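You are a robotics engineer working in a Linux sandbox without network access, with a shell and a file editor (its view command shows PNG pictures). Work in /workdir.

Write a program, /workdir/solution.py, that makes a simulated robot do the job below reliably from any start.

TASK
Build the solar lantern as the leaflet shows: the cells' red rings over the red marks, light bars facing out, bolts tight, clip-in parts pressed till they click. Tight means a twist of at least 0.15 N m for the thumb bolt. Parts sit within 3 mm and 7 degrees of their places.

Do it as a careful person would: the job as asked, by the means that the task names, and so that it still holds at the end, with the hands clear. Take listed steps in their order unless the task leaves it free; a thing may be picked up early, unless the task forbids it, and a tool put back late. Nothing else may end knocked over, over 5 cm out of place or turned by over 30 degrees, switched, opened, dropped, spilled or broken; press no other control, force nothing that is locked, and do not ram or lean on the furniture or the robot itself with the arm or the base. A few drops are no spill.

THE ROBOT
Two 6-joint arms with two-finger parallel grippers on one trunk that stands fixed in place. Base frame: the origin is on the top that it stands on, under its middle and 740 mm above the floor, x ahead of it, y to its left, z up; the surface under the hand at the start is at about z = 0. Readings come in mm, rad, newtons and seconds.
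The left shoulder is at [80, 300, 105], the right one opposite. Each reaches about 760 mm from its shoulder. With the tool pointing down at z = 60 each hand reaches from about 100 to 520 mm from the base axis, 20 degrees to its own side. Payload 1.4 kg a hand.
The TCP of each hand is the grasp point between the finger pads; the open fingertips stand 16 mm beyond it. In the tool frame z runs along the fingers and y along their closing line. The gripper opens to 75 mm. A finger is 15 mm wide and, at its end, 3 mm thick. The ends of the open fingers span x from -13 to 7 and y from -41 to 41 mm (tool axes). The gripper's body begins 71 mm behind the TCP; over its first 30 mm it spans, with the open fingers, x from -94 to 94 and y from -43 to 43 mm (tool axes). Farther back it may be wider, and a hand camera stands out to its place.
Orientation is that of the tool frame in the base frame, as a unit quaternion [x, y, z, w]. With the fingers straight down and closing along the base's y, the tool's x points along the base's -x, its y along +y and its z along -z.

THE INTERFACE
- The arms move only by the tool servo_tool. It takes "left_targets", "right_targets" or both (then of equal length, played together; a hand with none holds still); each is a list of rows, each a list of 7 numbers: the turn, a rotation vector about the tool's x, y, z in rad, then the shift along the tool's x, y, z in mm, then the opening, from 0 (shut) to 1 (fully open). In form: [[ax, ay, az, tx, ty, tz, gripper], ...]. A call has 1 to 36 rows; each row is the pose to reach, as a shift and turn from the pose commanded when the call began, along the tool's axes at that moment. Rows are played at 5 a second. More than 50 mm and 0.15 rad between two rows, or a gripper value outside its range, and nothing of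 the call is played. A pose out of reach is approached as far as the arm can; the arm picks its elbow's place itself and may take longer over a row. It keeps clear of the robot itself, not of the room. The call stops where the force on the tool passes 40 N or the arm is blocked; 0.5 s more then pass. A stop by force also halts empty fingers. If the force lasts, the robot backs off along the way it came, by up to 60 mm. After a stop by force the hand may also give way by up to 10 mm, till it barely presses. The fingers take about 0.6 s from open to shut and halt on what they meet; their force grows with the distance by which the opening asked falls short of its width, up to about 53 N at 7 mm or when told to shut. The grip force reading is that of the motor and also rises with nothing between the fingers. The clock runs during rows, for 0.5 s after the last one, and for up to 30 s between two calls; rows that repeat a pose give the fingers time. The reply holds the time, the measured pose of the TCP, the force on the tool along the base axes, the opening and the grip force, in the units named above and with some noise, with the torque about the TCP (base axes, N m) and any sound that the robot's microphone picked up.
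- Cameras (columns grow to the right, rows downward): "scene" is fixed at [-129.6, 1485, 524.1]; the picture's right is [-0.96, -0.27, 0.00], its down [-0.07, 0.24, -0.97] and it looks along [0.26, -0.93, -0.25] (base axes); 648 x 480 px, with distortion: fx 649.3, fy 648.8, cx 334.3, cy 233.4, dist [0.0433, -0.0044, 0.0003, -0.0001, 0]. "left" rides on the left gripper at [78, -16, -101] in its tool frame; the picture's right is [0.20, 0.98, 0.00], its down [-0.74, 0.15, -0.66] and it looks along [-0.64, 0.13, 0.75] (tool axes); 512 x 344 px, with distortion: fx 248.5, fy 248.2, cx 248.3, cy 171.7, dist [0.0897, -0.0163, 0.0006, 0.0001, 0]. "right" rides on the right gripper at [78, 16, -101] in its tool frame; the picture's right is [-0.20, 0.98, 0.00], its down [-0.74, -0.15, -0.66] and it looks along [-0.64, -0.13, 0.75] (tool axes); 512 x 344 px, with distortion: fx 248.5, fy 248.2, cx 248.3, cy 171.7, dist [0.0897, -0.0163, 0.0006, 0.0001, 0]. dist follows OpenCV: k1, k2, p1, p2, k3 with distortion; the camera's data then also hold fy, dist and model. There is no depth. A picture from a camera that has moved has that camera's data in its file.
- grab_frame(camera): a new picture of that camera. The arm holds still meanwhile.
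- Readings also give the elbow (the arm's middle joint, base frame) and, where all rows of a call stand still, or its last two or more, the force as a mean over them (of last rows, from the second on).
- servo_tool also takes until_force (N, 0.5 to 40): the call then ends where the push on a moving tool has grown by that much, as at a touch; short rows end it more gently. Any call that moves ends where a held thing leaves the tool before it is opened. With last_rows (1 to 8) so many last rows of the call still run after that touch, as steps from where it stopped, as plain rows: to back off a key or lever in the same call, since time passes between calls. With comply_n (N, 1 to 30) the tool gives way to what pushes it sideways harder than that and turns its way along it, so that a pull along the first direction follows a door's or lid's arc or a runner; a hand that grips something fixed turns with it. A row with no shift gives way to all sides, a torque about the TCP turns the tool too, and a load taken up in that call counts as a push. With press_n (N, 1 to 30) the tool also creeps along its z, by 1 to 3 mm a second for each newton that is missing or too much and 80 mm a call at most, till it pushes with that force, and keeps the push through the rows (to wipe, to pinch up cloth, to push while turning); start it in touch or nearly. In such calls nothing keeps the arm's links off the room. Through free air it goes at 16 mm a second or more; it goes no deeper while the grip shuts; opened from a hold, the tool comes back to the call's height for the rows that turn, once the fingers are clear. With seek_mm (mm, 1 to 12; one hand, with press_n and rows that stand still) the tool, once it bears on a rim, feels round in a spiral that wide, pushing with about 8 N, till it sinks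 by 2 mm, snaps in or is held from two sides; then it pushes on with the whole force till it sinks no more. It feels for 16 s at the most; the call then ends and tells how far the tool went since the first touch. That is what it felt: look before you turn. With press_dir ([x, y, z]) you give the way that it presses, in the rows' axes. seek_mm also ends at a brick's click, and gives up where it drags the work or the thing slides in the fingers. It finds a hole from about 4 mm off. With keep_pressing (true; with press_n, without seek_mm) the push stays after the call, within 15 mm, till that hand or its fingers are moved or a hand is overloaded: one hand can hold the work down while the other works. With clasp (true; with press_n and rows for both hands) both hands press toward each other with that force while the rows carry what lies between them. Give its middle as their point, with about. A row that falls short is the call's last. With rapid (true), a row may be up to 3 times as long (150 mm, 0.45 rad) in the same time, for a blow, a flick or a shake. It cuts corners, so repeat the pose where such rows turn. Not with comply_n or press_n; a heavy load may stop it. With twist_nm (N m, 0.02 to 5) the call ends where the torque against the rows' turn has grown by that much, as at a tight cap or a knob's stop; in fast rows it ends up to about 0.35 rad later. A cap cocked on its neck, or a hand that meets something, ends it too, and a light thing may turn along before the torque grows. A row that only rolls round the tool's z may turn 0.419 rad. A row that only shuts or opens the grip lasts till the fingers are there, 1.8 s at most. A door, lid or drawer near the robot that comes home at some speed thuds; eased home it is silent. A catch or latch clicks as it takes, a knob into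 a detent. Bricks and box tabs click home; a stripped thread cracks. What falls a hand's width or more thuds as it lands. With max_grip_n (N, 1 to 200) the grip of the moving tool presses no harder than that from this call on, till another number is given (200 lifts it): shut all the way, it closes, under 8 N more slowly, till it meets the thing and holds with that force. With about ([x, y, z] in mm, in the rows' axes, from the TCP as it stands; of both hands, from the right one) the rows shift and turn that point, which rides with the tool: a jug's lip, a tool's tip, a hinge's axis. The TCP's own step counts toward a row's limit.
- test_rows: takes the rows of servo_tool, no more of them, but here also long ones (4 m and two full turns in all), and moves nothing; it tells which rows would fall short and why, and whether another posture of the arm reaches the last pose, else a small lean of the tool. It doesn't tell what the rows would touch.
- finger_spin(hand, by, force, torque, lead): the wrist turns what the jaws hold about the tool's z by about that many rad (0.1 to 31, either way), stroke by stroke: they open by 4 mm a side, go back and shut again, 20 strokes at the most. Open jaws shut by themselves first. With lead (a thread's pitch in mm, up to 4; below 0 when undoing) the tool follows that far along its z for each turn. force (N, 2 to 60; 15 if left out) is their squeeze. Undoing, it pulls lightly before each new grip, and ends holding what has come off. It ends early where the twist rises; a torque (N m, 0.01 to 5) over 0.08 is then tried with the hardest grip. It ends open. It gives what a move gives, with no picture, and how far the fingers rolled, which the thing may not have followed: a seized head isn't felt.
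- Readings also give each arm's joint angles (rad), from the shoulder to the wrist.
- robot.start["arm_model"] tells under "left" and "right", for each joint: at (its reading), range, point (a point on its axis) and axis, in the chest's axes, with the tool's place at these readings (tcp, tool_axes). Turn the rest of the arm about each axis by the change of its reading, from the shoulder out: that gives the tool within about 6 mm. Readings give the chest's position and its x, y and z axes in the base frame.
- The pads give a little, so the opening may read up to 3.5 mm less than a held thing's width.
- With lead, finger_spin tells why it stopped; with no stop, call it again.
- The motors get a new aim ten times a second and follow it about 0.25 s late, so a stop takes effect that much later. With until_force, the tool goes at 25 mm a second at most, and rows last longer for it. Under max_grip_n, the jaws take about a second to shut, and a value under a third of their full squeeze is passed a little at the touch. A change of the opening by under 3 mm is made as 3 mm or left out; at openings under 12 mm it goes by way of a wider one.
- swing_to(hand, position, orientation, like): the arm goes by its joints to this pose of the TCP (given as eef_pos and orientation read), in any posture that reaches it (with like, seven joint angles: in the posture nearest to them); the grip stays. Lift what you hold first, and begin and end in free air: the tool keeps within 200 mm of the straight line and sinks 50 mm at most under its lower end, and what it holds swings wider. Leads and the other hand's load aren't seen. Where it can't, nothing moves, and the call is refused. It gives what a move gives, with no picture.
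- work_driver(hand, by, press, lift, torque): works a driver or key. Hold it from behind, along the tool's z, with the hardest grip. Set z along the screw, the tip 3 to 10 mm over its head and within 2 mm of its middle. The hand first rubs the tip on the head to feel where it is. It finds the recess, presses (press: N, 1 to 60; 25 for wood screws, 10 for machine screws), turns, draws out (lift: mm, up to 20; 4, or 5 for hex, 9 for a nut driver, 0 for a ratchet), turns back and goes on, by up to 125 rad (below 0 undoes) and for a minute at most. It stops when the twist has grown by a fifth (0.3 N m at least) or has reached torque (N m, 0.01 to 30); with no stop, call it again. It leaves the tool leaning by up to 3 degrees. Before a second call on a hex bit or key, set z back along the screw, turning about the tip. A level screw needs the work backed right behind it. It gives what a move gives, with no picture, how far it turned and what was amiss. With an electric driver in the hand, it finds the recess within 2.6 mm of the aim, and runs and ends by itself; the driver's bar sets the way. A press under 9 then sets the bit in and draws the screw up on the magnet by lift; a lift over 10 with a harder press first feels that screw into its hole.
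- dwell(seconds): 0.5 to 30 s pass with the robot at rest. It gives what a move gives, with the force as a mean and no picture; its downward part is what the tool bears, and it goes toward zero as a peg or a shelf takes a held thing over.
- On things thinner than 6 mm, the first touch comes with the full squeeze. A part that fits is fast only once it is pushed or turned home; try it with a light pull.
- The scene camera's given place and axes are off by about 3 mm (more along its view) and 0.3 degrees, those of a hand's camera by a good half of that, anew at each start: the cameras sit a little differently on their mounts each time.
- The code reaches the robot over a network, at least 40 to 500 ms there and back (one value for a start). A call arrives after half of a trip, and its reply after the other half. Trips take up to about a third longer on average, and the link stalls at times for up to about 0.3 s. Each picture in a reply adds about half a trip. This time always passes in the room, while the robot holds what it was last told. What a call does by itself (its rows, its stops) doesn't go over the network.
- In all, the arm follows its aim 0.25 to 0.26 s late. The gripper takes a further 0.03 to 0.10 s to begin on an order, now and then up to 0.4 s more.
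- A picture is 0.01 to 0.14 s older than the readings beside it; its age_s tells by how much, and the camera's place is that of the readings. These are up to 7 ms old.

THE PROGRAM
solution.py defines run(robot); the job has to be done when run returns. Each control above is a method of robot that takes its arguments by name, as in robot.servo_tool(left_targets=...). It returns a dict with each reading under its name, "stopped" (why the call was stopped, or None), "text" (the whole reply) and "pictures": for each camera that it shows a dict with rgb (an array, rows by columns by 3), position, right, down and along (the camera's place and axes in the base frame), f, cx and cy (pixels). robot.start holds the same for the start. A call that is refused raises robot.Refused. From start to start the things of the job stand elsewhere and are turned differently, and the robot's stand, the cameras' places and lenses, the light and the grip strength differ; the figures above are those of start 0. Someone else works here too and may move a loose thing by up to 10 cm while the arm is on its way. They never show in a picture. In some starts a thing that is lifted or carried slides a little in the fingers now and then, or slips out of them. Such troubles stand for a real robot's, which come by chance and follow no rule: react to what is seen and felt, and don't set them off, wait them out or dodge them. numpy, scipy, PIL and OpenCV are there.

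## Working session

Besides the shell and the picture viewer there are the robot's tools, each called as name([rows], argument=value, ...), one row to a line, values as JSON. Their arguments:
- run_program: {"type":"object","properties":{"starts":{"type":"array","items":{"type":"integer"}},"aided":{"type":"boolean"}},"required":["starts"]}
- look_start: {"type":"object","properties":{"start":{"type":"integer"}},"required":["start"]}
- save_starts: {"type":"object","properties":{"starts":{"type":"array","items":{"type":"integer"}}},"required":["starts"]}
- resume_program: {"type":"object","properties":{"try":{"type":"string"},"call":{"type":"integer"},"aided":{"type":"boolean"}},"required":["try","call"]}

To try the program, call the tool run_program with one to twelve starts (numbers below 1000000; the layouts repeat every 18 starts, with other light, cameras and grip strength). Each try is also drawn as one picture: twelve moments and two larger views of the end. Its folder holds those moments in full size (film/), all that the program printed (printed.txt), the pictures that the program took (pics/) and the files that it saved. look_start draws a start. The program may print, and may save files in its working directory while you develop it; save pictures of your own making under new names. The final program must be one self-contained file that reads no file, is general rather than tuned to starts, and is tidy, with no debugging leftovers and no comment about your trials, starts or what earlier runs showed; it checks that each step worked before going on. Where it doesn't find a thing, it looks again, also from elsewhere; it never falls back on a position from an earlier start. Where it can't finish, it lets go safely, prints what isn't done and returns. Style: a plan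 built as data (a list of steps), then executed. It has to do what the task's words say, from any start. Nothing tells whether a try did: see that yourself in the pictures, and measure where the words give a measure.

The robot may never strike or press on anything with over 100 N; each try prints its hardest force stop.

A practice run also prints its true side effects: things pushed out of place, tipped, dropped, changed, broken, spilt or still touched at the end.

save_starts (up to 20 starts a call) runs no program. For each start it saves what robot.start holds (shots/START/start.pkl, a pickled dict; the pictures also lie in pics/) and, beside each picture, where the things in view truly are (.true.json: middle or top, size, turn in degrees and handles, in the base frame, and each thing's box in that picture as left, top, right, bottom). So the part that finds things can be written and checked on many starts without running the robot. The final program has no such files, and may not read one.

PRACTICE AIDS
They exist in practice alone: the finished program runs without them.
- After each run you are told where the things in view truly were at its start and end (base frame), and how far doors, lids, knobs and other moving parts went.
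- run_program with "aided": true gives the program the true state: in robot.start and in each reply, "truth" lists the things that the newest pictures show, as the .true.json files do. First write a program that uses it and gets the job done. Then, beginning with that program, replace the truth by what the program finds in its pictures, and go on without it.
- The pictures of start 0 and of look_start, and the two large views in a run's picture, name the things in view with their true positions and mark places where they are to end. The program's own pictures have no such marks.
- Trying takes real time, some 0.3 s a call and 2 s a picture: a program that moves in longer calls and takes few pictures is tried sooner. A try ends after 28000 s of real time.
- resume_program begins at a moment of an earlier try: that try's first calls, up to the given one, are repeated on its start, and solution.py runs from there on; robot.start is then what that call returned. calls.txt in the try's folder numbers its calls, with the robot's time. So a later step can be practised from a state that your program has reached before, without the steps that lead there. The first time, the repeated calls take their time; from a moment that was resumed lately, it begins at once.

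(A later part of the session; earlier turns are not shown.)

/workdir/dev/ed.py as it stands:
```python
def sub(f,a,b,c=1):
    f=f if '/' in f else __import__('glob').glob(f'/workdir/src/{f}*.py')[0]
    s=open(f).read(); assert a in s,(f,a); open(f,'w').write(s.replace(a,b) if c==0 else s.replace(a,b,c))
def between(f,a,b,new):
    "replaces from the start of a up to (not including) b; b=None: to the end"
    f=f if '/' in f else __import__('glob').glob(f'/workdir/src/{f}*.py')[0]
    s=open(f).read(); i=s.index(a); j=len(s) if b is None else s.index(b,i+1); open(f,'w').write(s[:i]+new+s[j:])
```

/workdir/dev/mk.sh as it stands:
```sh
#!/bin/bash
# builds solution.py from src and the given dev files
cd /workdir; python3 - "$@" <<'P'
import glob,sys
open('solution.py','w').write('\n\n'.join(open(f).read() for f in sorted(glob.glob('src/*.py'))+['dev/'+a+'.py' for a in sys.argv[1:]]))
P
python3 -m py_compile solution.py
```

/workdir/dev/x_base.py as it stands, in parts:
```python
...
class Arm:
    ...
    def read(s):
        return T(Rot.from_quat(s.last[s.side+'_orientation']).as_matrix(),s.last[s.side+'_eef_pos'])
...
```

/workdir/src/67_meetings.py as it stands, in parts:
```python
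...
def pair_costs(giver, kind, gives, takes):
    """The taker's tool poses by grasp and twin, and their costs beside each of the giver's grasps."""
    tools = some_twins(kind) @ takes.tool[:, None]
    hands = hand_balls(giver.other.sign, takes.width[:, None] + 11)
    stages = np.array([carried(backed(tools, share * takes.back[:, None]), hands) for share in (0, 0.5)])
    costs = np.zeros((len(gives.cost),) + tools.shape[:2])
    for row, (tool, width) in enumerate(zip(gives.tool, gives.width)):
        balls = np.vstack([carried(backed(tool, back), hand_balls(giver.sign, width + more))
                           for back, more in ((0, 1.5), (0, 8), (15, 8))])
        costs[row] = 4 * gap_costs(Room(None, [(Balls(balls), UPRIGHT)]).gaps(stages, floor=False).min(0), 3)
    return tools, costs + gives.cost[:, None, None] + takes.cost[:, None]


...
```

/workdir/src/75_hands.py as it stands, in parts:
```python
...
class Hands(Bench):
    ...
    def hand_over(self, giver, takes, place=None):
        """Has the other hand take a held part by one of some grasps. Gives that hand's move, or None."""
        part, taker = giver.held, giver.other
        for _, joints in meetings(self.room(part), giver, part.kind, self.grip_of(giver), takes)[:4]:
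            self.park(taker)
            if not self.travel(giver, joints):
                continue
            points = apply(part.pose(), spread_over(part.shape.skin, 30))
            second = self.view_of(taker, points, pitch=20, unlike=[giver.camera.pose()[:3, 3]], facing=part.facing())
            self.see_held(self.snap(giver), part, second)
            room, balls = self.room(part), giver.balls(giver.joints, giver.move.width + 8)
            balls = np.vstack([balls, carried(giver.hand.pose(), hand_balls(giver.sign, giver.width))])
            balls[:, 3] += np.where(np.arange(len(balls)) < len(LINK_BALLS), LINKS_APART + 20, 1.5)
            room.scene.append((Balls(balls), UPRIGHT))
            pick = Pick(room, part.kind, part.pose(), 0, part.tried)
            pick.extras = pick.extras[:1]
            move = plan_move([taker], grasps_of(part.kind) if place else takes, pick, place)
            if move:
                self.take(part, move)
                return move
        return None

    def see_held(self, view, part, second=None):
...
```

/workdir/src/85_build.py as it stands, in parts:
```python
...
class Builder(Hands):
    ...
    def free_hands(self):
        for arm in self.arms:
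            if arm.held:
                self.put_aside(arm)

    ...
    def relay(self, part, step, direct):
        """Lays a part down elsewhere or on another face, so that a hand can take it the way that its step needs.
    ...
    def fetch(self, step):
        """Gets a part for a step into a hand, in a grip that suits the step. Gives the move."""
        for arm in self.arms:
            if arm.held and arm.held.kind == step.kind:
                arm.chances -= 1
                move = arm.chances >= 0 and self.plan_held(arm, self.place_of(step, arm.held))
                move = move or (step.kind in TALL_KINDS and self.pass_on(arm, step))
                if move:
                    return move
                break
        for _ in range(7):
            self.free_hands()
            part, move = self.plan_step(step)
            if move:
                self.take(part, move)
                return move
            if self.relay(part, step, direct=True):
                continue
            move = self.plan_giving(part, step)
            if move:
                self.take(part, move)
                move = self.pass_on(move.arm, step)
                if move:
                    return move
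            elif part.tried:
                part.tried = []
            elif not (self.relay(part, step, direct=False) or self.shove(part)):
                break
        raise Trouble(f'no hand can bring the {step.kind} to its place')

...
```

```bash
cd /workdir && cat src/83_fitting.py src/84_screwing.py
```

```text
# ---------------------------------------------------------------- fitting a held part

SEARCH = [0.55 * np.sqrt(k) * np.array([np.cos(2.4 * k), np.sin(2.4 * k)]) for k in range(15)]
LET_GO = spread_of(0.7, 0.7, 3, 2, 2, 2)
FELT_KINDS = ('stopper', 'knob')  # too small for the hand's own camera to tell how far out they sit


class Fitting:
    """A held part on its way into its seat. Heights are those of the part over its seat."""

    def __init__(self, builder, step, move):
        self.builder, self.step, self.move = builder, step, move
        self.arm, self.part = move.arm, move.arm.held
        self.clicks_before = builder.clicks()
        self.twin = nearest_twin(step.kind, builder.goal(step), move.place.tool @ self.part.local)
        self.host = builder.placed[step.host][0]
        self.seat = inv(self.host.pose()) @ self.goal()
        self.askew = 0.0
        self.aloft = move.place.extra > step.clip + 4  # the fingers have no room to lead the part all the way

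    def goal(self):
        return self.builder.goal(self.step) @ self.twin

    def tool(self, height, aside=(0, 0)):
        return shift(*aside, height) @ self.goal() @ rot_z(self.askew) @ inv(self.part.local)

    def offset(self):
        return self.part.pose()[:3, 3] - self.goal()[:3, 3]

    def clicked(self):
        return self.step.clip > 0 and self.builder.clicks() > self.clicks_before

    def doubt(self):
        """How unsure the place of the part over its seat is, sideways, in mm."""
        rows = self.part.pose()[:2, :3]
        doubt = self.builder.belief.doubt(self.part, self.host)[:3, :3]
        return np.sqrt(np.linalg.eigvalsh(rows @ doubt @ rows.T)[-1])

    def sight(self, helper):
        """Looks at the part and at the lantern with both hands' cameras."""
        builder, arm, part = self.builder, self.arm, self.part
        view = builder.snap(arm)
        for each in (view, helper) if helper else (view,):
            builder.see_lantern(each, self.step)
        builder.see_held(view, part, helper)
        slid = twist_of(part.local @ arm.hold)
        if builder.read_details([view, helper or view], part) or norm(slid[:3]) > 5 or abs(slid[4]) > 8 * DEG:
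            self.withdraw()
            raise Setback(f'the {part.kind} does not lie in the fingers as planned')

    def withdraw(self):
        self.arm.slide_to(raised(self.arm.hand.pose(), max(self.step.entry + 12 - self.offset()[2], 1)), 5)

    def approach(self):
        builder, arm, step, part = self.builder, self.arm, self.step, self.part
        if not builder.travel(arm, arm.joints_for(self.tool(step.entry + 12))):
            raise Setback('no way to the lantern')
        end = spread_over(part.shape.skin[part.shape.skin[:, 2] < part.shape.low[2] + 50], 20)
        eyes = [arm.camera.pose()[:3, 3]]
        for _ in range(3):
            points = np.vstack([apply(part.pose(), end), apply(raised(self.goal(), step.entry - 10), end)])
            self.sight(builder.view_of(arm.other, points, pitch=30, unlike=eyes, facing=part.facing()))
            eyes = eyes[1:] + [arm.other.camera.pose()[:3, 3]]
            if self.doubt() < 0.8:
                break
        arm.slide_to(self.tool(step.entry + 4), 4)
        self.sight(builder.snap(arm.other))

    def lower(self, aside, lowest):
        """Lets the part down in short strokes till it bears on something. Gives its height there."""
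        height = self.offset()[2]
        while True:
            self.arm.slide_to(self.tool(max(height - 8.5, lowest - (3.5 if self.aloft else 5)), aside), 2.2, free=False)
            before, height = height, self.offset()[2]
            if height <= lowest or height > before - 5:
                return height

    def learn_height(self, height):
        """The part bears on the rim of its seat at a believed height, which tells how it sits in the fingers."""
        part, miss = self.part, self.step.entry - height
        up, ray = part.pose()[2, :3], unit(apply(inv(part.pose()), self.arm.camera.pose()[:3, 3]))
        part.loosen(block_diag(miss ** 2 * np.outer(ray, ray), np.zeros((3, 3))))
        self.builder.belief.learn(part, self.host, inv(self.host.pose()) @ raised(part.pose(), miss),
                                  block_diag(np.outer(up, up) / 0.7 ** 2, np.zeros((3, 3))))

    def feel(self):
        """Sets the part on the rim beside its seat."""
        entry, aside = self.step.entry, 4.5 * self.builder.foot.pose()[:2, 1]
        self.arm.slide_to(self.tool(entry + 5, aside), 3)
        height = self.lower(aside, entry - 6)
        if abs(height - entry) < 5:
            self.learn_height(height)
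        self.arm.slide_to(raised(self.arm.hand.pose(), 5), 3)

    def astray(self):
        """A bar can go down outside its slot without meeting anything."""
        return self.step.kind == 'bar' and self.offset() @ self.part.facing() > 1.3

    def insert(self):
        """Tries one spot after another, wherever the part catches, till it is down as far as it goes without force."""
        step, arm = self.step, self.arm
        lowest = max(self.move.place.extra, step.clip)
        lowest += np.clip((step.entry - lowest) / 2, 1.5, 4 if step.clip or self.aloft else 2.5)
        caught, drift = step.entry, np.zeros(2)
        if step.kind in FELT_KINDS:
            self.feel()
        for count, spot in enumerate(SEARCH):
            aside = spot - np.clip(drift, -2, 2)
            if LOOKS[step.kind].turns and count > 1:
                self.askew = (-1) ** count * 0.2 * norm(spot) / norm(self.part.shape.high[:2]) / DEG
            arm.slide_to(self.tool(caught + 2.5, aside), 3)
            if count % 4 == 3:
                self.sight(self.builder.snap(arm.other))
            arm.home_on(self.tool(caught + 2.5, aside), 0.6, 1)
            caught = self.lower(aside, lowest)
            drift = 0.6 * drift + 0.2 * (self.offset()[:2] - aside)
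            if self.astray():
                caught = step.entry
            elif caught <= max(lowest, 1.15 * step.drop) or self.clicked():
                return
            elif step.kind in ('bar', 'bolt') and count == 0 and 2.6 < abs(caught - step.entry) < 6.5:
                self.learn_height(caught)
                caught = self.offset()[2]
        self.withdraw()
        raise Setback(f'the {step.kind} does not go in')

    def hover(self):
        """Where the fingers cannot lead a part into its seat, they hold it over it, just clear of touching."""
        height, aside = self.lower((0, 0), 0) + 1.5, np.zeros(2)
        self.arm.slide_to(self.tool(height + 1), 2)
        self.sight(self.builder.snap(self.arm.other))
        for count in range(24):
            if norm(self.offset()[:2]) < 0.45 + 0.025 * count and -1 < self.offset()[2] - height < 2:
                break
            self.arm.slide_to(self.tool(height + 5, aside), 3)
            self.arm.slide_to(self.tool(height + 0.3, aside), 2, free=False)
            aside -= 0.35 * self.offset()[:2]

    def release(self):
        builder, step, arm, part, move = self.builder, self.step, self.arm, self.part, self.move
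        if step.press and move.place.extra <= 0.7 * step.clip:
            for force in (step.press, step.press + 6) if step.clip else (step.press,):
                if not self.clicked():
                    builder.push(arm, force, apply(part.local, part.shape.low * EZ))
        part.put(self.host, self.seat, LET_GO)
        builder.let_go(arm, move.place.opening, move.back)

    def inspect(self, afresh):
        """Looks at the part where it should sit, from elsewhere too if need be. Tells whether it was seen."""
        builder, part = self.builder, self.part
        arms = [self.arm, self.arm.other]
        eyes, scores = [arm.camera.pose()[:3, 3] for arm in arms if afresh], [0]
        for count, arm in enumerate(2 * arms):
            points = apply(part.pose(), spread_over(part.shape.skin, 30))
            stay = count < 2 and not afresh
            view = builder.snap(arm) if stay else builder.view_of(arm, points, pitch=35, unlike=eyes, facing=part.facing())
            if view:
                eyes.append(view.camera()[:3, 3])
                try:
                    builder.see_lantern(view, self.step)
                    scores.append(builder.eyes.observe(view, part, 0.38) or 0)
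                except Setback:
                    builder.recover()
            if count and max(scores) > 0.5:
                break
        return max(scores) > (0.48 if self.step.kind == 'bar' else 0.38) and self.offset()[2] > -4

    def misfit(self):
        """How far the part is beside its seat, and how high over it at the most."""
        shifts = apply(self.part.pose(), self.part.shape.skin) - apply(self.goal(), self.part.shape.skin)
        return norm(self.offset()[:2]), max(self.offset()[2], 0.7 * shifts[:, 2].max())

    def secure(self):
        """Presses the part till it clicks or sits. If two looks show it askew, it has to be taken up again."""
        builder, step, part = self.builder, self.step, self.part
        pokes, doubted = 0, False
        while not self.clicked():
            seen = self.inspect(doubted)
            beside, over = self.misfit()
            if seen and beside < 2.8 and over < 2.4 and not step.clip:
                return
            if seen and step.press and pokes < 3 and beside < (2.1 if step.clip else 4) - 0.5 * pokes:
                builder.poke(apply(part.pose(), part.shape.high * EZ), step.press + 4 * pokes)
                part.loosen(LET_GO)
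                pokes += 1
            elif not doubted:
                part.put(self.host, self.seat, 2 * LET_GO)
                doubted = True
            elif seen:
                raise Setback(f'the {part.kind} does not sit right')
            else:
                builder.lose(part)
                raise Setback(f'the {part.kind} is not in its place')
        part.put(self.host, self.seat, IN_SEAT)

    def came_home(self):
        """Whether the part has been found in its seat after a setback."""
        return self.part.known and self.part.parent is self.host and self.misfit()[0] < 2

    def finish(self):
        self.secure()
        self.part.built = True
        self.builder.placed[self.step.name] = self.part, self.builder.seat_of(self.step) @ self.twin

    def run(self):
        self.approach()
        self.part.homes.append((self.host, self.seat))
        self.hover() if self.move.place.extra > self.step.entry else self.insert()
        self.release()
        self.finish()
# ---------------------------------------------------------------- turning a thumb bolt

HEAD, HEAD_WIDTH, THREAD, PITCH, STROKE_STEP = 134.0, 22.0, 5.5, 0.8, 8
ON_HEAD = (TIP - 3) * EZ
Stroke = namedtuple('Stroke', 'cost arm tools')


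def plan_stroke(room, arm, low, high):
    """The best clockwise sweep of a hand round an upright bolt's head that goes down from one point to another."""
    best, headings = Stroke(np.inf, arm, None), np.arange(720, 0, -STROKE_STEP)
    for lean in (0, 5, -5, 10, -10, 15, -15, 22, -22, 30, -30):
        tools = spin(2, headings * DEG) @ rot_y(lean) @ DOWN @ shift(*-ON_HEAD)
        costs = reach_costs(arm, shift(*low) @ tools, backed(shift(*high) @ tools, 6))
        rows = np.flatnonzero(costs < 0.7)
        if len(rows):
            rows = rows[room.arm_gaps(arm, arm.joints_for(shift(*low) @ raised(tools[rows], 2)), HEAD_WIDTH + 9) > 1.5]
        for run in np.split(rows, np.flatnonzero(np.diff(rows) > 1) + 1):
            cost = abs(lean) / 10 + 60 / min(len(run) - 1, 20) if len(run) > 4 else np.inf
            if cost < best.cost:
                spare = max(len(run) - 21, 0) // 2
                best = Stroke(cost, arm, tools[run[spare:spare + 21]])
    return best


class Screwing:
    """A thumb bolt that stands in its thread is run down with a light grip and then tightened."""

    def __init__(self, builder, step):
        self.builder, self.step = builder, step
        self.bolt, seat = builder.placed[step.host]
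        high = self.head()[:3, 3]
        low = high - (high[2] - (seat[2, 3] + HEAD - THREAD)) * EZ
        _, self.arm, self.tools = min((plan_stroke(builder.room(self.bolt), arm, low, high) for arm in builder.arms),
                                      key=lambda stroke: stroke.cost)
        if self.tools is None:
            raise Trouble('no hand can turn the bolt')

    def head(self):
        return shift(*apply(self.bolt.pose(), HEAD * EZ))

    def look(self):
        view = self.builder.snap(self.arm)
        self.builder.see_lantern(view, self.step)
        self.bolt.loosen(spread_of(0.2, 0.2, 0.7, 0.05, 0.05, 0))
        self.builder.eyes.observe(view, self.bolt, 0.38)

    def swing_back(self, number):
        """Opens the fingers and takes them round to a numbered place in the stroke."""
        arm, path = self.arm, self.arm.joints_for(self.head() @ self.tools)
        if not joint_room(path).min() > -0.003:
            raise Setback('the lantern has crept out of reach')
        if arm.opening < HEAD_WIDTH:
            arm.grip(HEAD_WIDTH + 9)
        if arm.adrift:
            arm.anchor()
        now = np.argmin(norm(path - arm.joints))
        arm.follow(list(path[np.linspace(now, number, abs(now - number) + 1).astype(int)]))
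        self.look()
        arm.home_on(self.head() @ self.tools[number], 0.8, 1)

    def sweep(self):
        """One stroke. Tells whether the bolt went round freely."""
        arm = self.arm
        self.swing_back(0)
        arm.grip(0, 14)
        if abs(arm.width - HEAD_WIDTH) > 4:
            raise Setback('the fingers missed the bolt')
        path = [joints + arm.give(joints, -3 * EZ, ON_HEAD) for joints in arm.joints_for(self.head() @ self.tools[1:])
                if np.isfinite(joints).all()]
        return arm.follow(path, free=False, twist_nm=0.15)

    def tighten(self):
        """Winds the wrist up against the bolt, time after time. Tells whether the bolt bore the twist."""
        arm, foot, borne = self.arm, self.builder.foot, 0
        pivot = adjoint(inv(foot.pose()) @ self.head())
        foot.loosen(pivot @ spread_of(1, 1, 0, 0, 0, 5) @ pivot.T)  # the lantern may have turned with the bolt
        self.swing_back(len(self.tools) // 3)
        arm.grip(0, 45)
        for count in range(8):
            down = -EZ @ arm.hand.pose()[:3, :3]
            screws = joint_screws(arm.sign, arm.joints)
            rates = np.linalg.solve(screws, np.r_[np.cross(ON_HEAD, down), down])
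            aim = (arm.joints + screws[3:].T @ down * 1000 * self.step.twist / STIFFNESS
                   + arm.give(arm.joints, -min(2 * count, 10) * EZ, ON_HEAD) + np.where(rates > 0, *arm.lag) * (abs(rates) > 0.05))
            arm.play([arm.aim + (aim - arm.aim) * share for share in (0.25, 0.5, 0.75, 1, 1, 1)])
            borne += rates @ (STIFFNESS * (arm.aim - arm.joints)) / 1000 > self.step.twist
            if borne == 2:
                break
        arm.play([arm.aim + (arm.joints - arm.aim) * share for share in (0.5, 0.85)])
        return borne == 2

    def run(self):
        builder, arm = self.builder, self.arm
        builder.park(arm.other)
        middle = self.tools[len(self.tools) // 2]
        if not any(builder.travel(arm, joints, HEAD_WIDTH + 12) for back in (16, 12, 8)
                   for joints in [arm.joints_for(backed(self.head() @ middle, back))] if joint_room(joints) > -0.02):
            raise Setback('no way to the bolt')
        self.look()
        arm.slide_to(self.head() @ middle, 5)
        strokes = int(THREAD / PITCH * 360 / (STROKE_STEP * (len(self.tools) - 1)))
        try:
            for count in range(2 * strokes):
                if (not self.sweep() or (count > strokes and count % 3 == 0)) and self.tighten():
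                    break
            else:
                raise Setback('the bolt does not get tight')
        finally:
            builder.let_go(arm, HEAD_WIDTH + 12, 16)
        builder.placed[self.step.name] = builder.placed[self.step.host]
```

```bash
cd /workdir && python3 - <<'E'
exec(open('dev/ed.py').read())
sub('67',"((0, 1.5), (0, 8), (15, 8))","((0, -1), (0, 8), (15, 8))")
sub('85',"""        for _ in range(7):
            self.free_hands()
""","""        in_vain = False
        for _ in range(7):
            self.free_hands()
""")
sub('85',"""            if self.relay(part, step, direct=True):
                continue
""","""            if self.relay(part, step, direct=True) or (in_vain and self.relay(part, step, direct=False)):
                continue
""")
sub('85',"""                if move:
                    return move
            elif part.tried:
""","""                if move:
                    return move
                in_vain = True
            elif part.tried:
""")
E
dev/mk.sh dbg x_run && cp -r src bak/src_029
```

```text
(no output)
```

run_program(starts=[20,23,26,27,28,30,33,34], aided=true)

```text
start 20: the program ran to its end; ended at 1427 s after 823 calls; force stops 0; side effects: none; picture: runs/029_start20/film.png
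truly, at the start (base frame, mm): lantern foot middle [380.0, 12.0, 10.0], turned 96.0 degrees; dimmer board middle [232.0, 219.0, 37.0], turned -92.0 degrees; lantern deck middle [382.0, 273.0, 20.0], turned -90.0 degrees; lamp core middle [239.0, -283.0, 19.0], turned -25.0 degrees; light bar middle [404.0, -160.0, 29.0], turned -90.0 degrees; light bar middle [404.0, -202.0, 29.0], turned -90.0 degrees; light bar middle [404.0, -244.0, 29.0], turned -90.0 degrees; light bar middle [404.0, -286.0, 29.0], turned -90.0 degrees; lantern globe middle [233.0, -179.0, 37.0], turned 76.0 degrees; mirror disc middle [332.0, -315.0, 9.0], turned 169.0 degrees; lantern pillar middle [492.0, -113.0, 54.0], turned -91.0 degrees; lantern pillar middle [491.0, -161.0, 54.0], turned -91.0 degrees; lantern roof middle [501.0, 150.0, 8.0], turned -88.0 degrees; lantern cell middle [221.0, 296.0, 16.0], turned -92.0 degrees; lantern cell middle [257.0, 294.0, 16.0], turned 88.0 degrees; dimmer knob middle [446.0, 21.0, 8.0], turned 119.0 degrees
truly, at the end (base frame, mm): lantern foot middle [375.0, -36.0, 10.0], turned -20.0 degrees; lantern deck middle [375.0, -35.0, 35.0], turned -20.0 degrees; lamp core middle [376.0, -35.0, 59.0], turned -20.0 degrees; light bar middle [372.0, -45.0, 70.0], turned -20.0 degrees; light bar middle [386.0, -39.0, 70.0], turned 70.0 degrees; light bar middle [379.0, -25.0, 70.0], turned 161.0 degrees; light bar middle [366.0, -31.0, 70.0], turned -110.0 degrees; lantern globe middle [376.0, -35.0, 72.0], turned 116.0 degrees; mirror disc middle [376.0, -35.0, 109.0], turned -106.0 degrees; lantern pillar middle [319.0, -15.0, 79.0], turned -111.0 degrees; lantern pillar middle [432.0, -55.0, 79.0], turned 51.0 degrees; lantern roof middle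 [375.0, -35.0, 126.0], turned -20.0 degrees; dimmer knob middle [411.0, -48.0, 44.0], turned 98.0 degrees; port stopper middle [340.0, -23.0, 37.0], turned 162.0 degrees; thumb bolt middle [319.0, -16.0, 81.0], turned 39.0 degrees; thumb bolt middle [432.0, -56.0, 81.0], turned 85.0 degrees
The lantern is built.

start 23: the program ran to its end; ended at 1520 s after 843 calls; force stops 0; side effects: none; picture: runs/029_start23/film.png
truly, at the start (base frame, mm): lantern foot middle [421.0, 96.0, 10.0], turned 151.0 degrees; dimmer board middle [288.0, 326.0, 37.0], turned -85.0 degrees; lantern deck middle [241.0, 94.0, 20.0], turned -135.0 degrees; lamp core middle [398.0, 204.0, 19.0], turned 130.0 degrees; light bar middle [391.0, -43.0, 29.0], turned -102.0 degrees; light bar middle [383.0, -84.0, 29.0], turned -102.0 degrees; light bar middle [374.0, -126.0, 29.0], turned -102.0 degrees; light bar middle [366.0, -167.0, 29.0], turned -102.0 degrees; lantern globe middle [93.0, -104.0, 37.0], turned 87.0 degrees; mirror disc middle [280.0, -109.0, 9.0], turned -155.0 degrees; lantern pillar middle [499.0, -1.0, 54.0], turned -96.0 degrees; lantern pillar middle [494.0, -48.0, 54.0], turned -96.0 degrees; lantern roof middle [488.0, 250.0, 8.0], turned -106.0 degrees; lantern cell middle [267.0, 401.0, 16.0], turned -85.0 degrees; lantern cell middle [303.0, 404.0, 16.0], turned 95.0 degrees; dimmer knob middle [426.0, 418.0, 8.0], turned -160.0 degrees
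truly, at the end (base frame, mm): lantern foot middle [239.0, -182.0, 10.0], turned -38.0 degrees; lantern deck middle [239.0, -182.0, 35.0], turned -37.0 degrees; lamp core middle [239.0, -182.0, 59.0], turned 53.0 degrees; light bar middle [232.0, -191.0, 70.0], turned -37.0 degrees; light bar middle [247.0, -189.0, 70.0], turned 53.0 degrees; light bar middle [245.0, -174.0, 70.0], turned 142.0 degrees; light bar middle [230.0, -176.0, 70.0], turned -127.0 degrees; lantern globe middle [239.0, -182.0, 72.0], turned 97.0 degrees; mirror disc middle [239.0, -181.0, 109.0], turned -132.0 degrees; lantern pillar middle [191.0, -145.0, 79.0], turned -127.0 degrees; lantern pillar middle [287.0, -218.0, 79.0], turned 23.0 degrees; lantern roof middle [239.0, -182.0, 126.0], turned 143.0 degrees; dimmer knob middle [269.0, -205.0, 44.0], turned 159.0 degrees; port stopper middle [209.0, -159.0, 37.0], turned -37.0 degrees; thumb bolt middle [191.0, -145.0, 81.0], turned 22.0 degrees; thumb bolt middle [286.0, -218.0, 81.0], turned -56.0 degrees
dimmer board: the fingers did not get hold of the board; trying again
light bar 3: the bar is not in its place; trying again
light bar 3: the bar is not in its place; trying again
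The lantern is built.

start 26: the program ran to its end; ended at 1671 s after 813 calls; force stops 0; side effects: none; picture: runs/029_start26/film.png
truly, at the start (base frame, mm): lantern foot middle [195.0, -160.0, 10.0], turned -173.0 degrees; dimmer board middle [188.0, 114.0, 37.0], turned -76.0 degrees; lantern deck middle [380.0, 201.0, 20.0], turned -112.0 degrees; lamp core middle [244.0, -259.0, 19.0], turned -36.0 degrees; light bar middle [379.0, -108.0, 29.0], turned -95.0 degrees; light bar middle [375.0, -149.0, 29.0], turned -95.0 degrees; light bar middle [371.0, -191.0, 29.0], turned -95.0 degrees; light bar middle [367.0, -233.0, 29.0], turned -95.0 degrees; lantern globe middle [177.0, -33.0, 37.0], turned -167.0 degrees; mirror disc middle [320.0, -315.0, 9.0], turned 2.0 degrees; lantern pillar middle [495.0, -105.0, 54.0], turned -103.0 degrees; lantern pillar middle [484.0, -152.0, 54.0], turned -103.0 degrees; lantern roof middle [506.0, 191.0, 8.0], turned -88.0 degrees; lantern cell middle [157.0, 184.0, 16.0], turned -76.0 degrees; lantern cell middle [191.0, 193.0, 16.0], turned 104.0 degrees; dimmer knob middle [462.0, 7.0, 8.0], turned -22.0 degrees
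truly, at the end (base frame, mm): lantern foot middle [287.0, -117.0, 10.0], turned 59.0 degrees; lantern deck middle [286.0, -116.0, 35.0], turned 59.0 degrees; lamp core middle [286.0, -116.0, 59.0], turned 59.0 degrees; light bar middle [291.0, -107.0, 70.0], turned 148.0 degrees; light bar middle [277.0, -110.0, 70.0], turned -122.0 degrees; light bar middle [280.0, -126.0, 70.0], turned -32.0 degrees; lantern globe middle [286.0, -116.0, 72.0], turned -125.0 degrees; mirror disc middle [287.0, -116.0, 109.0], turned -146.0 degrees; lantern pillar middle [255.0, -168.0, 79.0], turned -46.0 degrees; lantern pillar middle [317.0, -65.0, 79.0], turned -105.0 degrees; lantern roof middle [286.0, -117.0, 126.0], turned -121.0 degrees; port stopper middle [267.0, -149.0, 37.0], turned 59.0 degrees; thumb bolt middle [255.0, -168.0, 81.0], turned -35.0 degrees; thumb bolt middle [318.0, -66.0, 81.0], turned 59.0 degrees; wide solar panel middle [286.0, -117.0, 133.0], turned 59.0 degrees; lantern handle middle [286.0, -117.0, 150.0], turned 59.0 degrees
lamp core: the core is not where it was; trying again
The lantern is built.

start 27: the program ran to its end; ended at 1882 s after 830 calls; force stops 0; side effects: none; picture: runs/029_start27/film.png
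truly, at the start (base frame, mm): lantern foot middle [365.0, 296.0, 10.0], turned 157.0 degrees; dimmer board middle [265.0, 494.0, 37.0], turned -90.0 degrees; lantern deck middle [416.0, 613.0, 20.0], turned -82.0 degrees; lamp core middle [173.0, 419.0, 19.0], turned -19.0 degrees; light bar middle [322.0, 132.0, 29.0], turned -64.0 degrees; light bar middle [340.0, 94.0, 29.0], turned -64.0 degrees; light bar middle [359.0, 56.0, 29.0], turned -64.0 degrees; light bar middle [378.0, 19.0, 29.0], turned -64.0 degrees; lantern globe middle [136.0, 41.0, 37.0], turned 23.0 degrees; mirror disc middle [222.0, 124.0, 9.0], turned 48.0 degrees; lantern pillar middle [458.0, 192.0, 54.0], turned -92.0 degrees; lantern pillar middle [456.0, 144.0, 54.0], turned -92.0 degrees; lantern roof middle [558.0, 497.0, 8.0], turned -70.0 degrees; lantern cell middle [251.0, 570.0, 16.0], turned -90.0 degrees; lantern cell middle [287.0, 570.0, 16.0], turned 90.0 degrees; dimmer knob middle [401.0, 441.0, 8.0], turned 94.0 degrees
truly, at the end (base frame, mm): lantern foot middle [260.0, 19.0, 10.0], turned 161.0 degrees; lantern deck middle [260.0, 19.0, 35.0], turned 162.0 degrees; lamp core middle [260.0, 19.0, 59.0], turned -108.0 degrees; light bar middle [249.0, 23.0, 70.0], turned -108.0 degrees; light bar middle [257.0, 9.0, 70.0], turned -18.0 degrees; lantern globe middle [260.0, 19.0, 72.0], turned 67.0 degrees; mirror disc middle [261.0, 19.0, 109.0], turned -175.0 degrees; lantern pillar middle [203.0, 38.0, 79.0], turned -34.0 degrees; lantern roof middle [260.0, 20.0, 126.0], turned 162.0 degrees; dimmer knob middle [224.0, 32.0, 44.0], turned -8.0 degrees; port stopper middle [296.0, 7.0, 37.0], turned 163.0 degrees; thumb bolt middle [317.0, 0.0, 81.0], turned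 -2.0 degrees; thumb bolt middle [203.0, 38.0, 81.0], turned -34.0 degrees; wide solar panel middle [260.0, 20.0, 133.0], turned 162.0 degrees; lantern handle middle [260.0, 20.0, 150.0], turned -18.0 degrees; lantern parts holder middle [297.0, 518.0, 10.0], turned -90.0 degrees
The lantern is built.

start 28: the program ran to its end; ended at 1570 s after 796 calls; force stops 0; side effects: none; picture: runs/029_start28/film.png
truly, at the start (base frame, mm): lantern foot middle [376.0, 58.0, 10.0], turned -86.0 degrees; dimmer board middle [196.0, 151.0, 37.0], turned -78.0 degrees; lantern deck middle [399.0, 229.0, 20.0], turned -75.0 degrees; lamp core middle [492.0, -270.0, 19.0], turned 143.0 degrees; light bar middle [412.0, -148.0, 29.0], turned -94.0 degrees; light bar middle [409.0, -190.0, 29.0], turned -94.0 degrees; light bar middle [406.0, -232.0, 29.0], turned -94.0 degrees; light bar middle [403.0, -274.0, 29.0], turned -94.0 degrees; lantern globe middle [483.0, 66.0, 37.0], turned -102.0 degrees; mirror disc middle [279.0, -81.0, 9.0], turned 126.0 degrees; lantern pillar middle [500.0, -51.0, 54.0], turned -91.0 degrees; lantern pillar middle [500.0, -99.0, 54.0], turned -91.0 degrees; lantern roof middle [510.0, 188.0, 8.0], turned -92.0 degrees; lantern cell middle [167.0, 222.0, 16.0], turned -78.0 degrees; lantern cell middle [203.0, 230.0, 16.0], turned 102.0 degrees; dimmer knob middle [276.0, -153.0, 8.0], turned 15.0 degrees
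truly, at the end (base frame, mm): lantern foot middle [318.0, 23.0, 10.0], turned 161.0 degrees; lantern deck middle [318.0, 23.0, 35.0], turned 160.0 degrees; lamp core middle [319.0, 22.0, 59.0], turned -19.0 degrees; light bar middle [322.0, 33.0, 70.0], turned 161.0 degrees; light bar middle [308.0, 26.0, 70.0], turned -109.0 degrees; lantern globe middle [318.0, 23.0, 72.0], turned -96.0 degrees; mirror disc middle [318.0, 23.0, 109.0], turned 109.0 degrees; lantern pillar middle [375.0, 2.0, 79.0], turned -35.0 degrees; lantern pillar middle [262.0, 43.0, 79.0], turned -49.0 degrees; lantern roof middle [318.0, 22.0, 126.0], turned -20.0 degrees; dimmer knob middle [282.0, 35.0, 44.0], turned 64.0 degrees; port stopper middle [354.0, 10.0, 37.0], turned 161.0 degrees; thumb bolt middle [375.0, 3.0, 81.0], turned 58.0 degrees; thumb bolt middle [262.0, 43.0, 81.0], turned 39.0 degrees; wide solar panel middle [318.0, 22.0, 133.0], turned -20.0 degrees; lantern handle middle [318.0, 22.0, 150.0], turned 160.0 degrees
port stopper: the stopper does not lie in the fingers as planned; trying again
light bar 2: the bar does not go in; trying again
The lantern is built.

start 30: the program ran to its end; ended at 1500 s after 827 calls; force stops 0; side effects: none; picture: runs/029_start30/film.png
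truly, at the start (base frame, mm): lantern foot middle [146.0, -64.0, 10.0], turned -12.0 degrees; dimmer board middle [231.0, 218.0, 37.0], turned -91.0 degrees; lantern deck middle [389.0, 233.0, 20.0], turned -93.0 degrees; light bar middle [341.0, -167.0, 29.0], turned -111.0 degrees; light bar middle [325.0, -206.0, 29.0], turned -111.0 degrees; light bar middle [310.0, -245.0, 29.0], turned -111.0 degrees; lantern globe middle [223.0, 29.0, 37.0], turned 175.0 degrees; mirror disc middle [326.0, -69.0, 9.0], turned -158.0 degrees; lantern pillar middle [447.0, -134.0, 54.0], turned -88.0 degrees; lantern pillar middle [448.0, -182.0, 54.0], turned -88.0 degrees; lantern roof middle [499.0, 228.0, 8.0], turned -89.0 degrees; lantern cell middle [218.0, 294.0, 16.0], turned -91.0 degrees; lantern cell middle [254.0, 294.0, 16.0], turned 89.0 degrees; dimmer knob middle [311.0, -5.0, 8.0], turned -97.0 degrees; port stopper middle [402.0, 5.0, 6.0], turned -121.0 degrees; thumb bolt middle [451.0, -233.0, 74.0], turned -88.0 degrees
truly, at the end (base frame, mm): lantern foot middle [227.0, -116.0, 10.0], turned 121.0 degrees; lantern deck middle [227.0, -116.0, 35.0], turned 121.0 degrees; lamp core middle [227.0, -117.0, 59.0], turned -149.0 degrees; light bar middle [237.0, -111.0, 70.0], turned 121.0 degrees; light bar middle [222.0, -107.0, 70.0], turned -149.0 degrees; lantern globe middle [228.0, -116.0, 72.0], turned 149.0 degrees; mirror disc middle [228.0, -116.0, 109.0], turned -134.0 degrees; lantern pillar middle [258.0, -168.0, 79.0], turned -74.0 degrees; lantern pillar middle [196.0, -65.0, 79.0], turned -58.0 degrees; lantern roof middle [227.0, -116.0, 126.0], turned -59.0 degrees; dimmer knob middle [207.0, -84.0, 44.0], turned -69.0 degrees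; thumb bolt middle [258.0, -167.0, 81.0], turned 1.0 degrees; thumb bolt middle [196.0, -65.0, 81.0], turned 29.0 degrees; wide solar panel middle [227.0, -116.0, 133.0], turned -59.0 degrees; lantern handle middle [227.0, -116.0, 150.0], turned 122.0 degrees; green torch shell middle [358.0, -401.0, 11.0], turned -2.0 degrees
port stopper: the stopper does not lie in the fingers as planned; trying again
The lantern is built.

start 33: the program ran to its end; ended at 1740 s after 984 calls; force stops 0; side effects: none; picture: runs/029_start33/film.png
truly, at the start (base frame, mm): lantern foot middle [366.0, 94.0, 10.0], turned -130.0 degrees; dimmer board middle [182.0, 273.0, 37.0], turned -100.0 degrees; lantern deck middle [418.0, 275.0, 20.0], turned -91.0 degrees; lamp core middle [466.0, 91.0, 19.0], turned 10.0 degrees; light bar middle [320.0, -43.0, 29.0], turned -77.0 degrees; light bar middle [329.0, -84.0, 29.0], turned -77.0 degrees; light bar middle [339.0, -125.0, 29.0], turned -77.0 degrees; light bar middle [348.0, -166.0, 29.0], turned -77.0 degrees; lantern globe middle [245.0, -67.0, 37.0], turned -6.0 degrees; lantern pillar middle [476.0, -52.0, 54.0], turned -101.0 degrees; lantern pillar middle [467.0, -99.0, 54.0], turned -101.0 degrees; lantern roof middle [501.0, 274.0, 8.0], turned -92.0 degrees; lantern cell middle [182.0, 350.0, 16.0], turned -100.0 degrees; lantern cell middle [217.0, 344.0, 16.0], turned 80.0 degrees; dimmer knob middle [513.0, 89.0, 8.0], turned -18.0 degrees; port stopper middle [234.0, 446.0, 6.0], turned -38.0 degrees
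truly, at the end (base frame, mm): lantern foot middle [319.0, 89.0, 10.0], turned 120.0 degrees; lantern deck middle [319.0, 88.0, 35.0], turned 120.0 degrees; lamp core middle [318.0, 89.0, 59.0], turned -59.0 degrees; light bar middle [327.0, 95.0, 70.0], turned 121.0 degrees; light bar middle [309.0, 83.0, 70.0], turned -59.0 degrees; light bar middle [324.0, 79.0, 70.0], turned 31.0 degrees; lantern globe middle [318.0, 89.0, 72.0], turned -4.0 degrees; mirror disc middle [319.0, 89.0, 109.0], turned -107.0 degrees; lantern pillar middle [349.0, 37.0, 79.0], turned -29.0 degrees; lantern pillar middle [288.0, 140.0, 79.0], turned -110.0 degrees; lantern roof middle [319.0, 88.0, 126.0], turned 120.0 degrees; dimmer knob middle [299.0, 122.0, 44.0], turned -162.0 degrees; port stopper middle [338.0, 56.0, 37.0], turned 120.0 degrees; thumb bolt middle [349.0, 37.0, 81.0], turned 61.0 degrees; thumb bolt middle [289.0, 140.0, 81.0], turned -17.0 degrees; wide solar panel middle [319.0, 88.0, 133.0], turned 120.0 degrees
roof: the roof does not lie in the fingers as planned; trying again
roof: the roof does not go in; trying again
roof: the roof does not go in; trying again
The lantern is built.

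start 34: the program ran to its end; ended at 2078 s after 991 calls; force stops 0; side effects: none; picture: runs/029_start34/film.png
truly, at the start (base frame, mm): lantern foot middle [175.0, -73.0, 10.0], turned -174.0 degrees; lantern deck middle [415.0, 234.0, 20.0], turned -95.0 degrees; lamp core middle [273.0, -263.0, 19.0], turned -112.0 degrees; light bar middle [359.0, -146.0, 29.0], turned -102.0 degrees; light bar middle [351.0, -188.0, 29.0], turned -102.0 degrees; light bar middle [342.0, -229.0, 29.0], turned -102.0 degrees; light bar middle [334.0, -270.0, 29.0], turned -102.0 degrees; lantern globe middle [317.0, -59.0, 37.0], turned 169.0 degrees; mirror disc middle [599.0, -262.0, 9.0], turned 169.0 degrees; lantern pillar middle [484.0, -82.0, 54.0], turned -85.0 degrees; lantern pillar middle [488.0, -130.0, 54.0], turned -85.0 degrees; lantern roof middle [502.0, 172.0, 8.0], turned -92.0 degrees; lantern cell middle [198.0, 286.0, 16.0], turned -105.0 degrees; lantern cell middle [233.0, 276.0, 16.0], turned 75.0 degrees; dimmer knob middle [420.0, -283.0, 8.0], turned 27.0 degrees; thumb bolt middle [493.0, -181.0, 74.0], turned -85.0 degrees
truly, at the end (base frame, mm): lantern foot middle [216.0, -112.0, 10.0], turned 143.0 degrees; lantern deck middle [216.0, -113.0, 35.0], turned 143.0 degrees; lamp core middle [217.0, -113.0, 59.0], turned 143.0 degrees; light bar middle [223.0, -104.0, 70.0], turned 143.0 degrees; light bar middle [208.0, -106.0, 70.0], turned -127.0 degrees; light bar middle [209.0, -121.0, 70.0], turned -37.0 degrees; light bar middle [225.0, -119.0, 70.0], turned 53.0 degrees; lantern globe middle [216.0, -112.0, 72.0], turned 154.0 degrees; mirror disc middle [217.0, -113.0, 109.0], turned 8.0 degrees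; lantern pillar middle [264.0, -149.0, 79.0], turned -52.0 degrees; lantern pillar middle [169.0, -76.0, 79.0], turned -23.0 degrees; lantern roof middle [217.0, -112.0, 126.0], turned -37.0 degrees; dimmer knob middle [186.0, -89.0, 44.0], turned -117.0 degrees; thumb bolt middle [264.0, -149.0, 81.0], turned -25.0 degrees; thumb bolt middle [169.0, -76.0, 81.0], turned 54.0 degrees; wide solar panel middle [217.0, -112.0, 133.0], turned 143.0 degrees
mirror disc: the disc does not go in; trying again
mirror disc: the disc does not go in; trying again
mirror disc: the disc does not go in; trying again
The lantern is built.
```

```bash
cd /workdir; cat dev/lg.sh; for s in 20 23 26 27 28 30 33 34; do echo -n "$s: "; grep STATE runs/029_start$s/dbg.txt | tail -1; done; grep -n SETBACK runs/029_*/dbg.txt | cut -c1-150
```

```text
#!/bin/bash
# lg.sh RUN:START first last [egrep -v pattern]
r=${1%%:*}; s=${1##*:}; [ "$r" = "$1" ] && s='*'
cat $(ls -d /workdir/runs/$(printf %03d $((10#$r)))_start$s | tail -1)/dbg.txt | awk -v a=${2:-0} -v b=${3:-99999} '($1+0>=a && $1+0<=b) || $1+0==0' | egrep -v "${4:-XXXX}" | cut -c1-${W:-170}
20: 823 STATE end t=1450 cpu=236 mb=386
23: 843 STATE end t=1608 cpu=291 mb=385
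26: 813 STATE end t=1609 cpu=273 mb=385
27: 830 STATE end t=1743 cpu=357 mb=406
28: 796 STATE end t=1599 cpu=276 mb=387
30: 827 STATE end t=1662 cpu=289 mb=384
33: 984 STATE end t=1819 cpu=239 mb=382
34: 991 STATE end t=1915 cpu=285 mb=386
runs/029_start23/dbg.txt:61:134 SETBACK the fingers did not get hold of the board
runs/029_start23/dbg.txt:217:415 SETBACK the bar is not in its place
runs/029_start23/dbg.txt:230:433 SETBACK the bar is not in its place
runs/029_start26/dbg.txt:158:301 SETBACK the core is not where it was
runs/029_start28/dbg.txt:116:211 SETBACK the stopper does not lie in the fingers as planned
runs/029_start28/dbg.txt:220:413 SETBACK the bar does not go in
runs/029_start30/dbg.txt:109:217 SETBACK the stopper does not lie in the fingers as planned
runs/029_start33/dbg.txt:311:596 SETBACK the roof does not lie in the fingers as planned
runs/029_start33/dbg.txt:339:654 SETBACK the roof does not go in
runs/029_start33/dbg.txt:367:712 SETBACK the roof does not go in
runs/029_start34/dbg.txt:285:550 SETBACK the disc does not go in
runs/029_start34/dbg.txt:313:605 SETBACK the disc does not go in
runs/029_start34/dbg.txt:341:663 SETBACK the disc does not go in
```

```bash
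cd /workdir && cat dev/dbg.py
```

```text
import pickle,os,io,time,zlib,traceback
np.set_printoptions(precision=1,suppress=True,linewidth=200)
DBG={'n':0,'robot':None,'t0':time.time(),'seen':[],'b':None,'mute':0,'truth':{}}
def fmt(x):
    if isinstance(x,np.ndarray): return str(x).replace('  ',' ').replace('[ ','[')
    if isinstance(x,(float,np.floating)): return f'{x:.2f}'
    if isinstance(x,(list,tuple)) and not hasattr(x,'_fields'): return '['+' '.join(map(fmt,x))+']'
    if isinstance(x,Move):
        f=lambda o:f'lean {np.degrees(np.arccos(min(1,-o.tool[2,2]))):.0f} x{o.extra:.0f} o{o.opening:.0f} c{o.cost:.1f}' if o else '-'
        return f'{x.arm.side} c{x.cost:.1f} w{x.width:.0f} | {f(x.pick)} | {f(x.place)}'
    if isinstance(x,Thing): return x.kind
    if isinstance(x,Arm): return x.side
    return str(x)
def twd(m): t=twist_of(m); return np.r_[t[:3],t[3:]/DEG]
def now(): return DBG['robot'].count+DBG['n'] if DBG['robot'] else 0
def dbg(tag,*a):
    flush()
    with open('dbg.txt','a') as f: print(now(),tag,*map(fmt,a),file=f)
def flush():
    seen,DBG['seen']=DBG['seen'],[]; b=DBG['b']
    for view in dict.fromkeys(s[0] for s in seen):
        own=[s for s in seen if s[0] is view]; things=[s[1] for s in own]; os.makedirs('ov',exist_ok=True)
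        pickle.dump(dict(arm=view.arm.side,cam=own[-1][4],width=view.width,hand=own[-1][5],other=view.other_hand_state,pic=view.call,
            things=[(t.kind,p,t in things,None) for t,p in own[-1][6]],doubts=[(s[1].kind,s[7],s[8]) for s in own],
            lens=(view.picture.focal,view.picture.centre,view.picture.dist),last=own[-1][9]),open(f'ov/{view.call:04d}_{view.arm.side[0]}_{now()-view.call}.pkl','wb'))
        with open('dbg.txt','a') as f: print(view.call,'see',view.arm.side[0],'; '.join(f"{s[1].kind} {fmt(s[2])}"+(f" {fmt(s[3])}" if s[3] is not None and (norm(s[3][:3])>0.9 or norm(s[3][3:])>1.5) else '') for s in own),file=f)
class Rec:
    "logs every call"
    def __init__(s,robot): s.r=robot; s.start=robot.start; s.Refused=robot.Refused; s.log=[]; s.count=0; DBG['robot']=s; s.note(robot.start)
    def note(s,r):
        if r.get('truth'): DBG['truth']=r['truth']
    def __getattr__(s,name):
        if name.startswith('__'): raise AttributeError(name)
        f=getattr(s.r,name)
        def g(**kw):
            flush(); s.count+=1
            try: r=f(**kw)
            except s.Refused as e: s.log.append((now(),name,kw,{'refused':str(e)})); dbg('REFUSED',name,e); raise
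            s.log.append((now(),name,kw,{k:v for k,v in r.items() if k!='pictures'})); s.note(r)
            x=[l for l in r['text'].split('\n') if l and not l.startswith(('time','left_','right_','chest','stops so far')) and 'joints allow' not in l]
            if x and name!='grab_frame': dbg('#',' | '.join(x)[:300])
            return r
        return g
    def save(s): flush(); pickle.dump(s.log,open('log.pkl','wb'))
class Pk(pickle.Pickler):
    def persistent_id(s,o):
        if isinstance(o,Rec): return ('robot',0)
        if isinstance(o,type) and globals().get(o.__name__) is o and o.__module__==Rec.__module__: return ('g',o.__name__)
        if isinstance(o,Shape):
            for k,v in SHAPES.items():
                if v is o: return ('shape',k)
        if isinstance(o,Looks):
            for k,v in LOOKS.items():
                if v is o: return ('looks',k)
        if isinstance(o,np.ndarray) and o.shape==GRID_SIZE: return ('none',0)
class Upk(pickle.Unpickler):
    def persistent_load(s,p): return DBG['robot'] if p[0]=='robot' else globals()[p[1]] if p[0]=='g' else SHAPES[p[1]] if p[0]=='shape' else LOOKS[p[1]] if p[0]=='looks' else None
def keep_state(b,tag):
    os.makedirs('st',exist_ok=True); f=io.BytesIO(); Pk(f).dump(b); open(f'st/{now():04d}.pkl','wb').write(zlib.compress(f.getvalue(),1))
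    dbg('STATE',tag,f"t={time.time()-DBG['t0']:.0f} cpu={time.process_time():.0f} mb={__import__('resource').getrusage(0).ru_maxrss//1024}")
def load_state(path):
    DBG['n']=int(os.path.basename(path)[:4]); b=DBG['b']=Upk(io.BytesIO(zlib.decompress(open(path,'rb').read()))).load()
    b.foot.shape=foot_shape(b.marks); vars(b).setdefault('setbacks',Counter()); vars(b).setdefault('begun',{})
    return b
def wrap_(owner,name,pre=None,post=None,mute=False):
    f=getattr(owner,name); static=isinstance(vars(owner).get(name),staticmethod)
    def g(*a,**k):
        c=pre and pre(*a,**k); DBG['mute']+=mute
        try: r=f(*a,**k)
        finally: DBG['mute']-=mute
        if post: post(c,r,*a,**k)
        return r
    setattr(owner,name,staticmethod(g) if static else g)
def true_of(thing):
    "truth beside belief, relative to the true foot"
    b=DBG['b']; T=DBG['truth']; key={'bolt':'thumb bolt'}.get(thing.kind,thing.kind)
    xs=[x for x in T if key in x['name'].split() or x['name'].endswith(key)]; xs=[x for x in xs if x['name'].endswith('rack')==thing.kind.endswith('rack')]
    if not xs: return 'no truth'
    x=min(xs,key=lambda x:norm(np.array(x['centre'])-thing.middle())); f=[x for x in T if x['name'].endswith('foot')]
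    out=f"true {x['centre']} yaw {x['yaw']} tilt {x.get('tilt')} (belief {fmt(thing.middle())} {yaw_of(thing.pose()):.0f})"
    if f and thing is not b.foot: out+=f" on foot {fmt(apply(inv(shift(*f[0]['centre'][:2])@rot_z(f[0]['yaw'])),x['centre']))}"
    return out
def patch():
    def view_post(c,r,s,arm,data): s.call=now(); s.other_hand_state=arm.other.hand.pose(),arm.other.width
    wrap_(View,'__init__',None,view_post)
    def ob_pre(s,view,thing,*a,**k): cam=view.camera(); return inv(cam)@thing.pose(),s.belief.doubt(thing,view.arm.camera)
    def ob_post(c,r,s,view,thing,*a,**k):
        if r is None or DBG['mute']: return
        cam=view.camera(); mid=shift(*thing.shape.middle)
        DBG['seen'].append((view,thing,r,twd(inv(c[0]@mid)@inv(cam)@thing.pose()@mid),cam,view.arm.hand.pose(),[(t,t.pose()) for t in s.things if t.known or t is thing],c[0],c[1],thing.pose()))
    wrap_(Eyes,'observe',ob_pre,ob_post)
    wrap_(Setback,'__init__',lambda s,*a:dbg('SETBACK',*a)); wrap_(Trouble,'__init__',lambda s,*a:dbg('TROUBLE',*a))
    wrap_(Bench,'find',None,lambda c,r,s,v,t,anyhow:(r or len(v)>5) and dbg('find',t,r,true_of(t) if r else '',t.pose()[2,:3] if r and anyhow else '') ,mute=True)
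    wrap_(Bench,'locate',lambda s,t:dbg('LOCATE',t,t.last_seen,true_of(t)))
    wrap_(Bench,'read_details',None,lambda c,r,s,v,t:t.kind in('deck','cell','bar','foot') and (r or abs(t.lead)<0.1) and dbg('lead',t,t.lead,r,s.marks if t.kind=='foot' else ''))
    wrap_(Bench,'travel',None,lambda c,r,s,arm,*a,**k:r or dbg('NO TRAVEL',arm))
    wrap_(Bench,'view_of',None,lambda c,r,s,arm,*a,**k:r or dbg('no view',arm))
    wrap_(Builder,'attempt',lambda s,name,*a:keep_state(s,'before '+name))
    wrap_(Builder,'relay',lambda s,p,st,direct:dbg('relay',p,direct),lambda c,r,*a,**k:r or dbg('NO RELAY'))
    wrap_(Hands,'hand_over',lambda s,g,t,place=None:dbg('hand over',g,len(t.cost),place is not None),lambda c,r,*a:r or dbg('NO HANDOVER'))
    wrap_(Builder,'shove',None,lambda c,r,s,p:(r or p.kind!='foot') and dbg('shove',p,r))
    wrap_(Builder,'plan_giving',None,lambda c,r,*a:dbg('giving',r))
    wrap_(Builder,'put_aside',lambda s,arm:dbg('put aside',arm,arm.held))
    wrap_(Builder,'lay_down',lambda s,m:dbg('lay down',m,m.place.tool[:3,3]))
    wrap_(Hands,'take',lambda s,p,m:dbg('take',p,m,true_of(p)),lambda c,r,s,p,m:dbg('held',f'w {m.arm.width:.1f}',true_of(p)))
    wrap_(Hands,'push',lambda arm,f,*a:arm.hand.pose(),lambda c,r,arm,f,*a:dbg('push',f,arm.hand.pose()[:3,3]-c[:3,3]))
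    wrap_(Hands,'poke',lambda s,p,f:dbg('poke',f))
    wrap_(Fitting,'learn_height',lambda s,h:s.part.local,lambda c,r,s,h:dbg('felt',twd(inv(c)@s.part.local)))
    wrap_(Fitting,'insert',lambda s:dbg('insert','doubt',s.doubt()))
    wrap_(Fitting,'lower',None,lambda c,r,s,aside,low:dbg('peck',np.array(aside),'->',twd(inv(s.goal())@s.part.pose()),'lowest',float(low)))
    wrap_(Fitting,'release',lambda s:dbg('release',twd(inv(s.goal())@s.part.pose())),lambda c,r,s:s.clicked() and dbg('clicked'))
    wrap_(Fitting,'misfit',None,lambda c,r,s:dbg('misfit',r,'click' if s.clicked() else '',true_of(s.part)))
    wrap_(Screwing,'__init__',None,lambda c,r,s,*a:dbg('screw',s.arm,len(s.tools),f'lean {np.degrees(np.arccos(-s.tools[0][2,2])):.0f}'))
    wrap_(Screwing,'sweep',None,lambda c,r,s:dbg('sweep',r,f'w {s.arm.width:.1f} head {s.head()[2,3]:.1f}',true_of(s.bolt).split('(')[0]))
    wrap_(Screwing,'tighten',None,lambda c,r,s:dbg('tighten',r))
```

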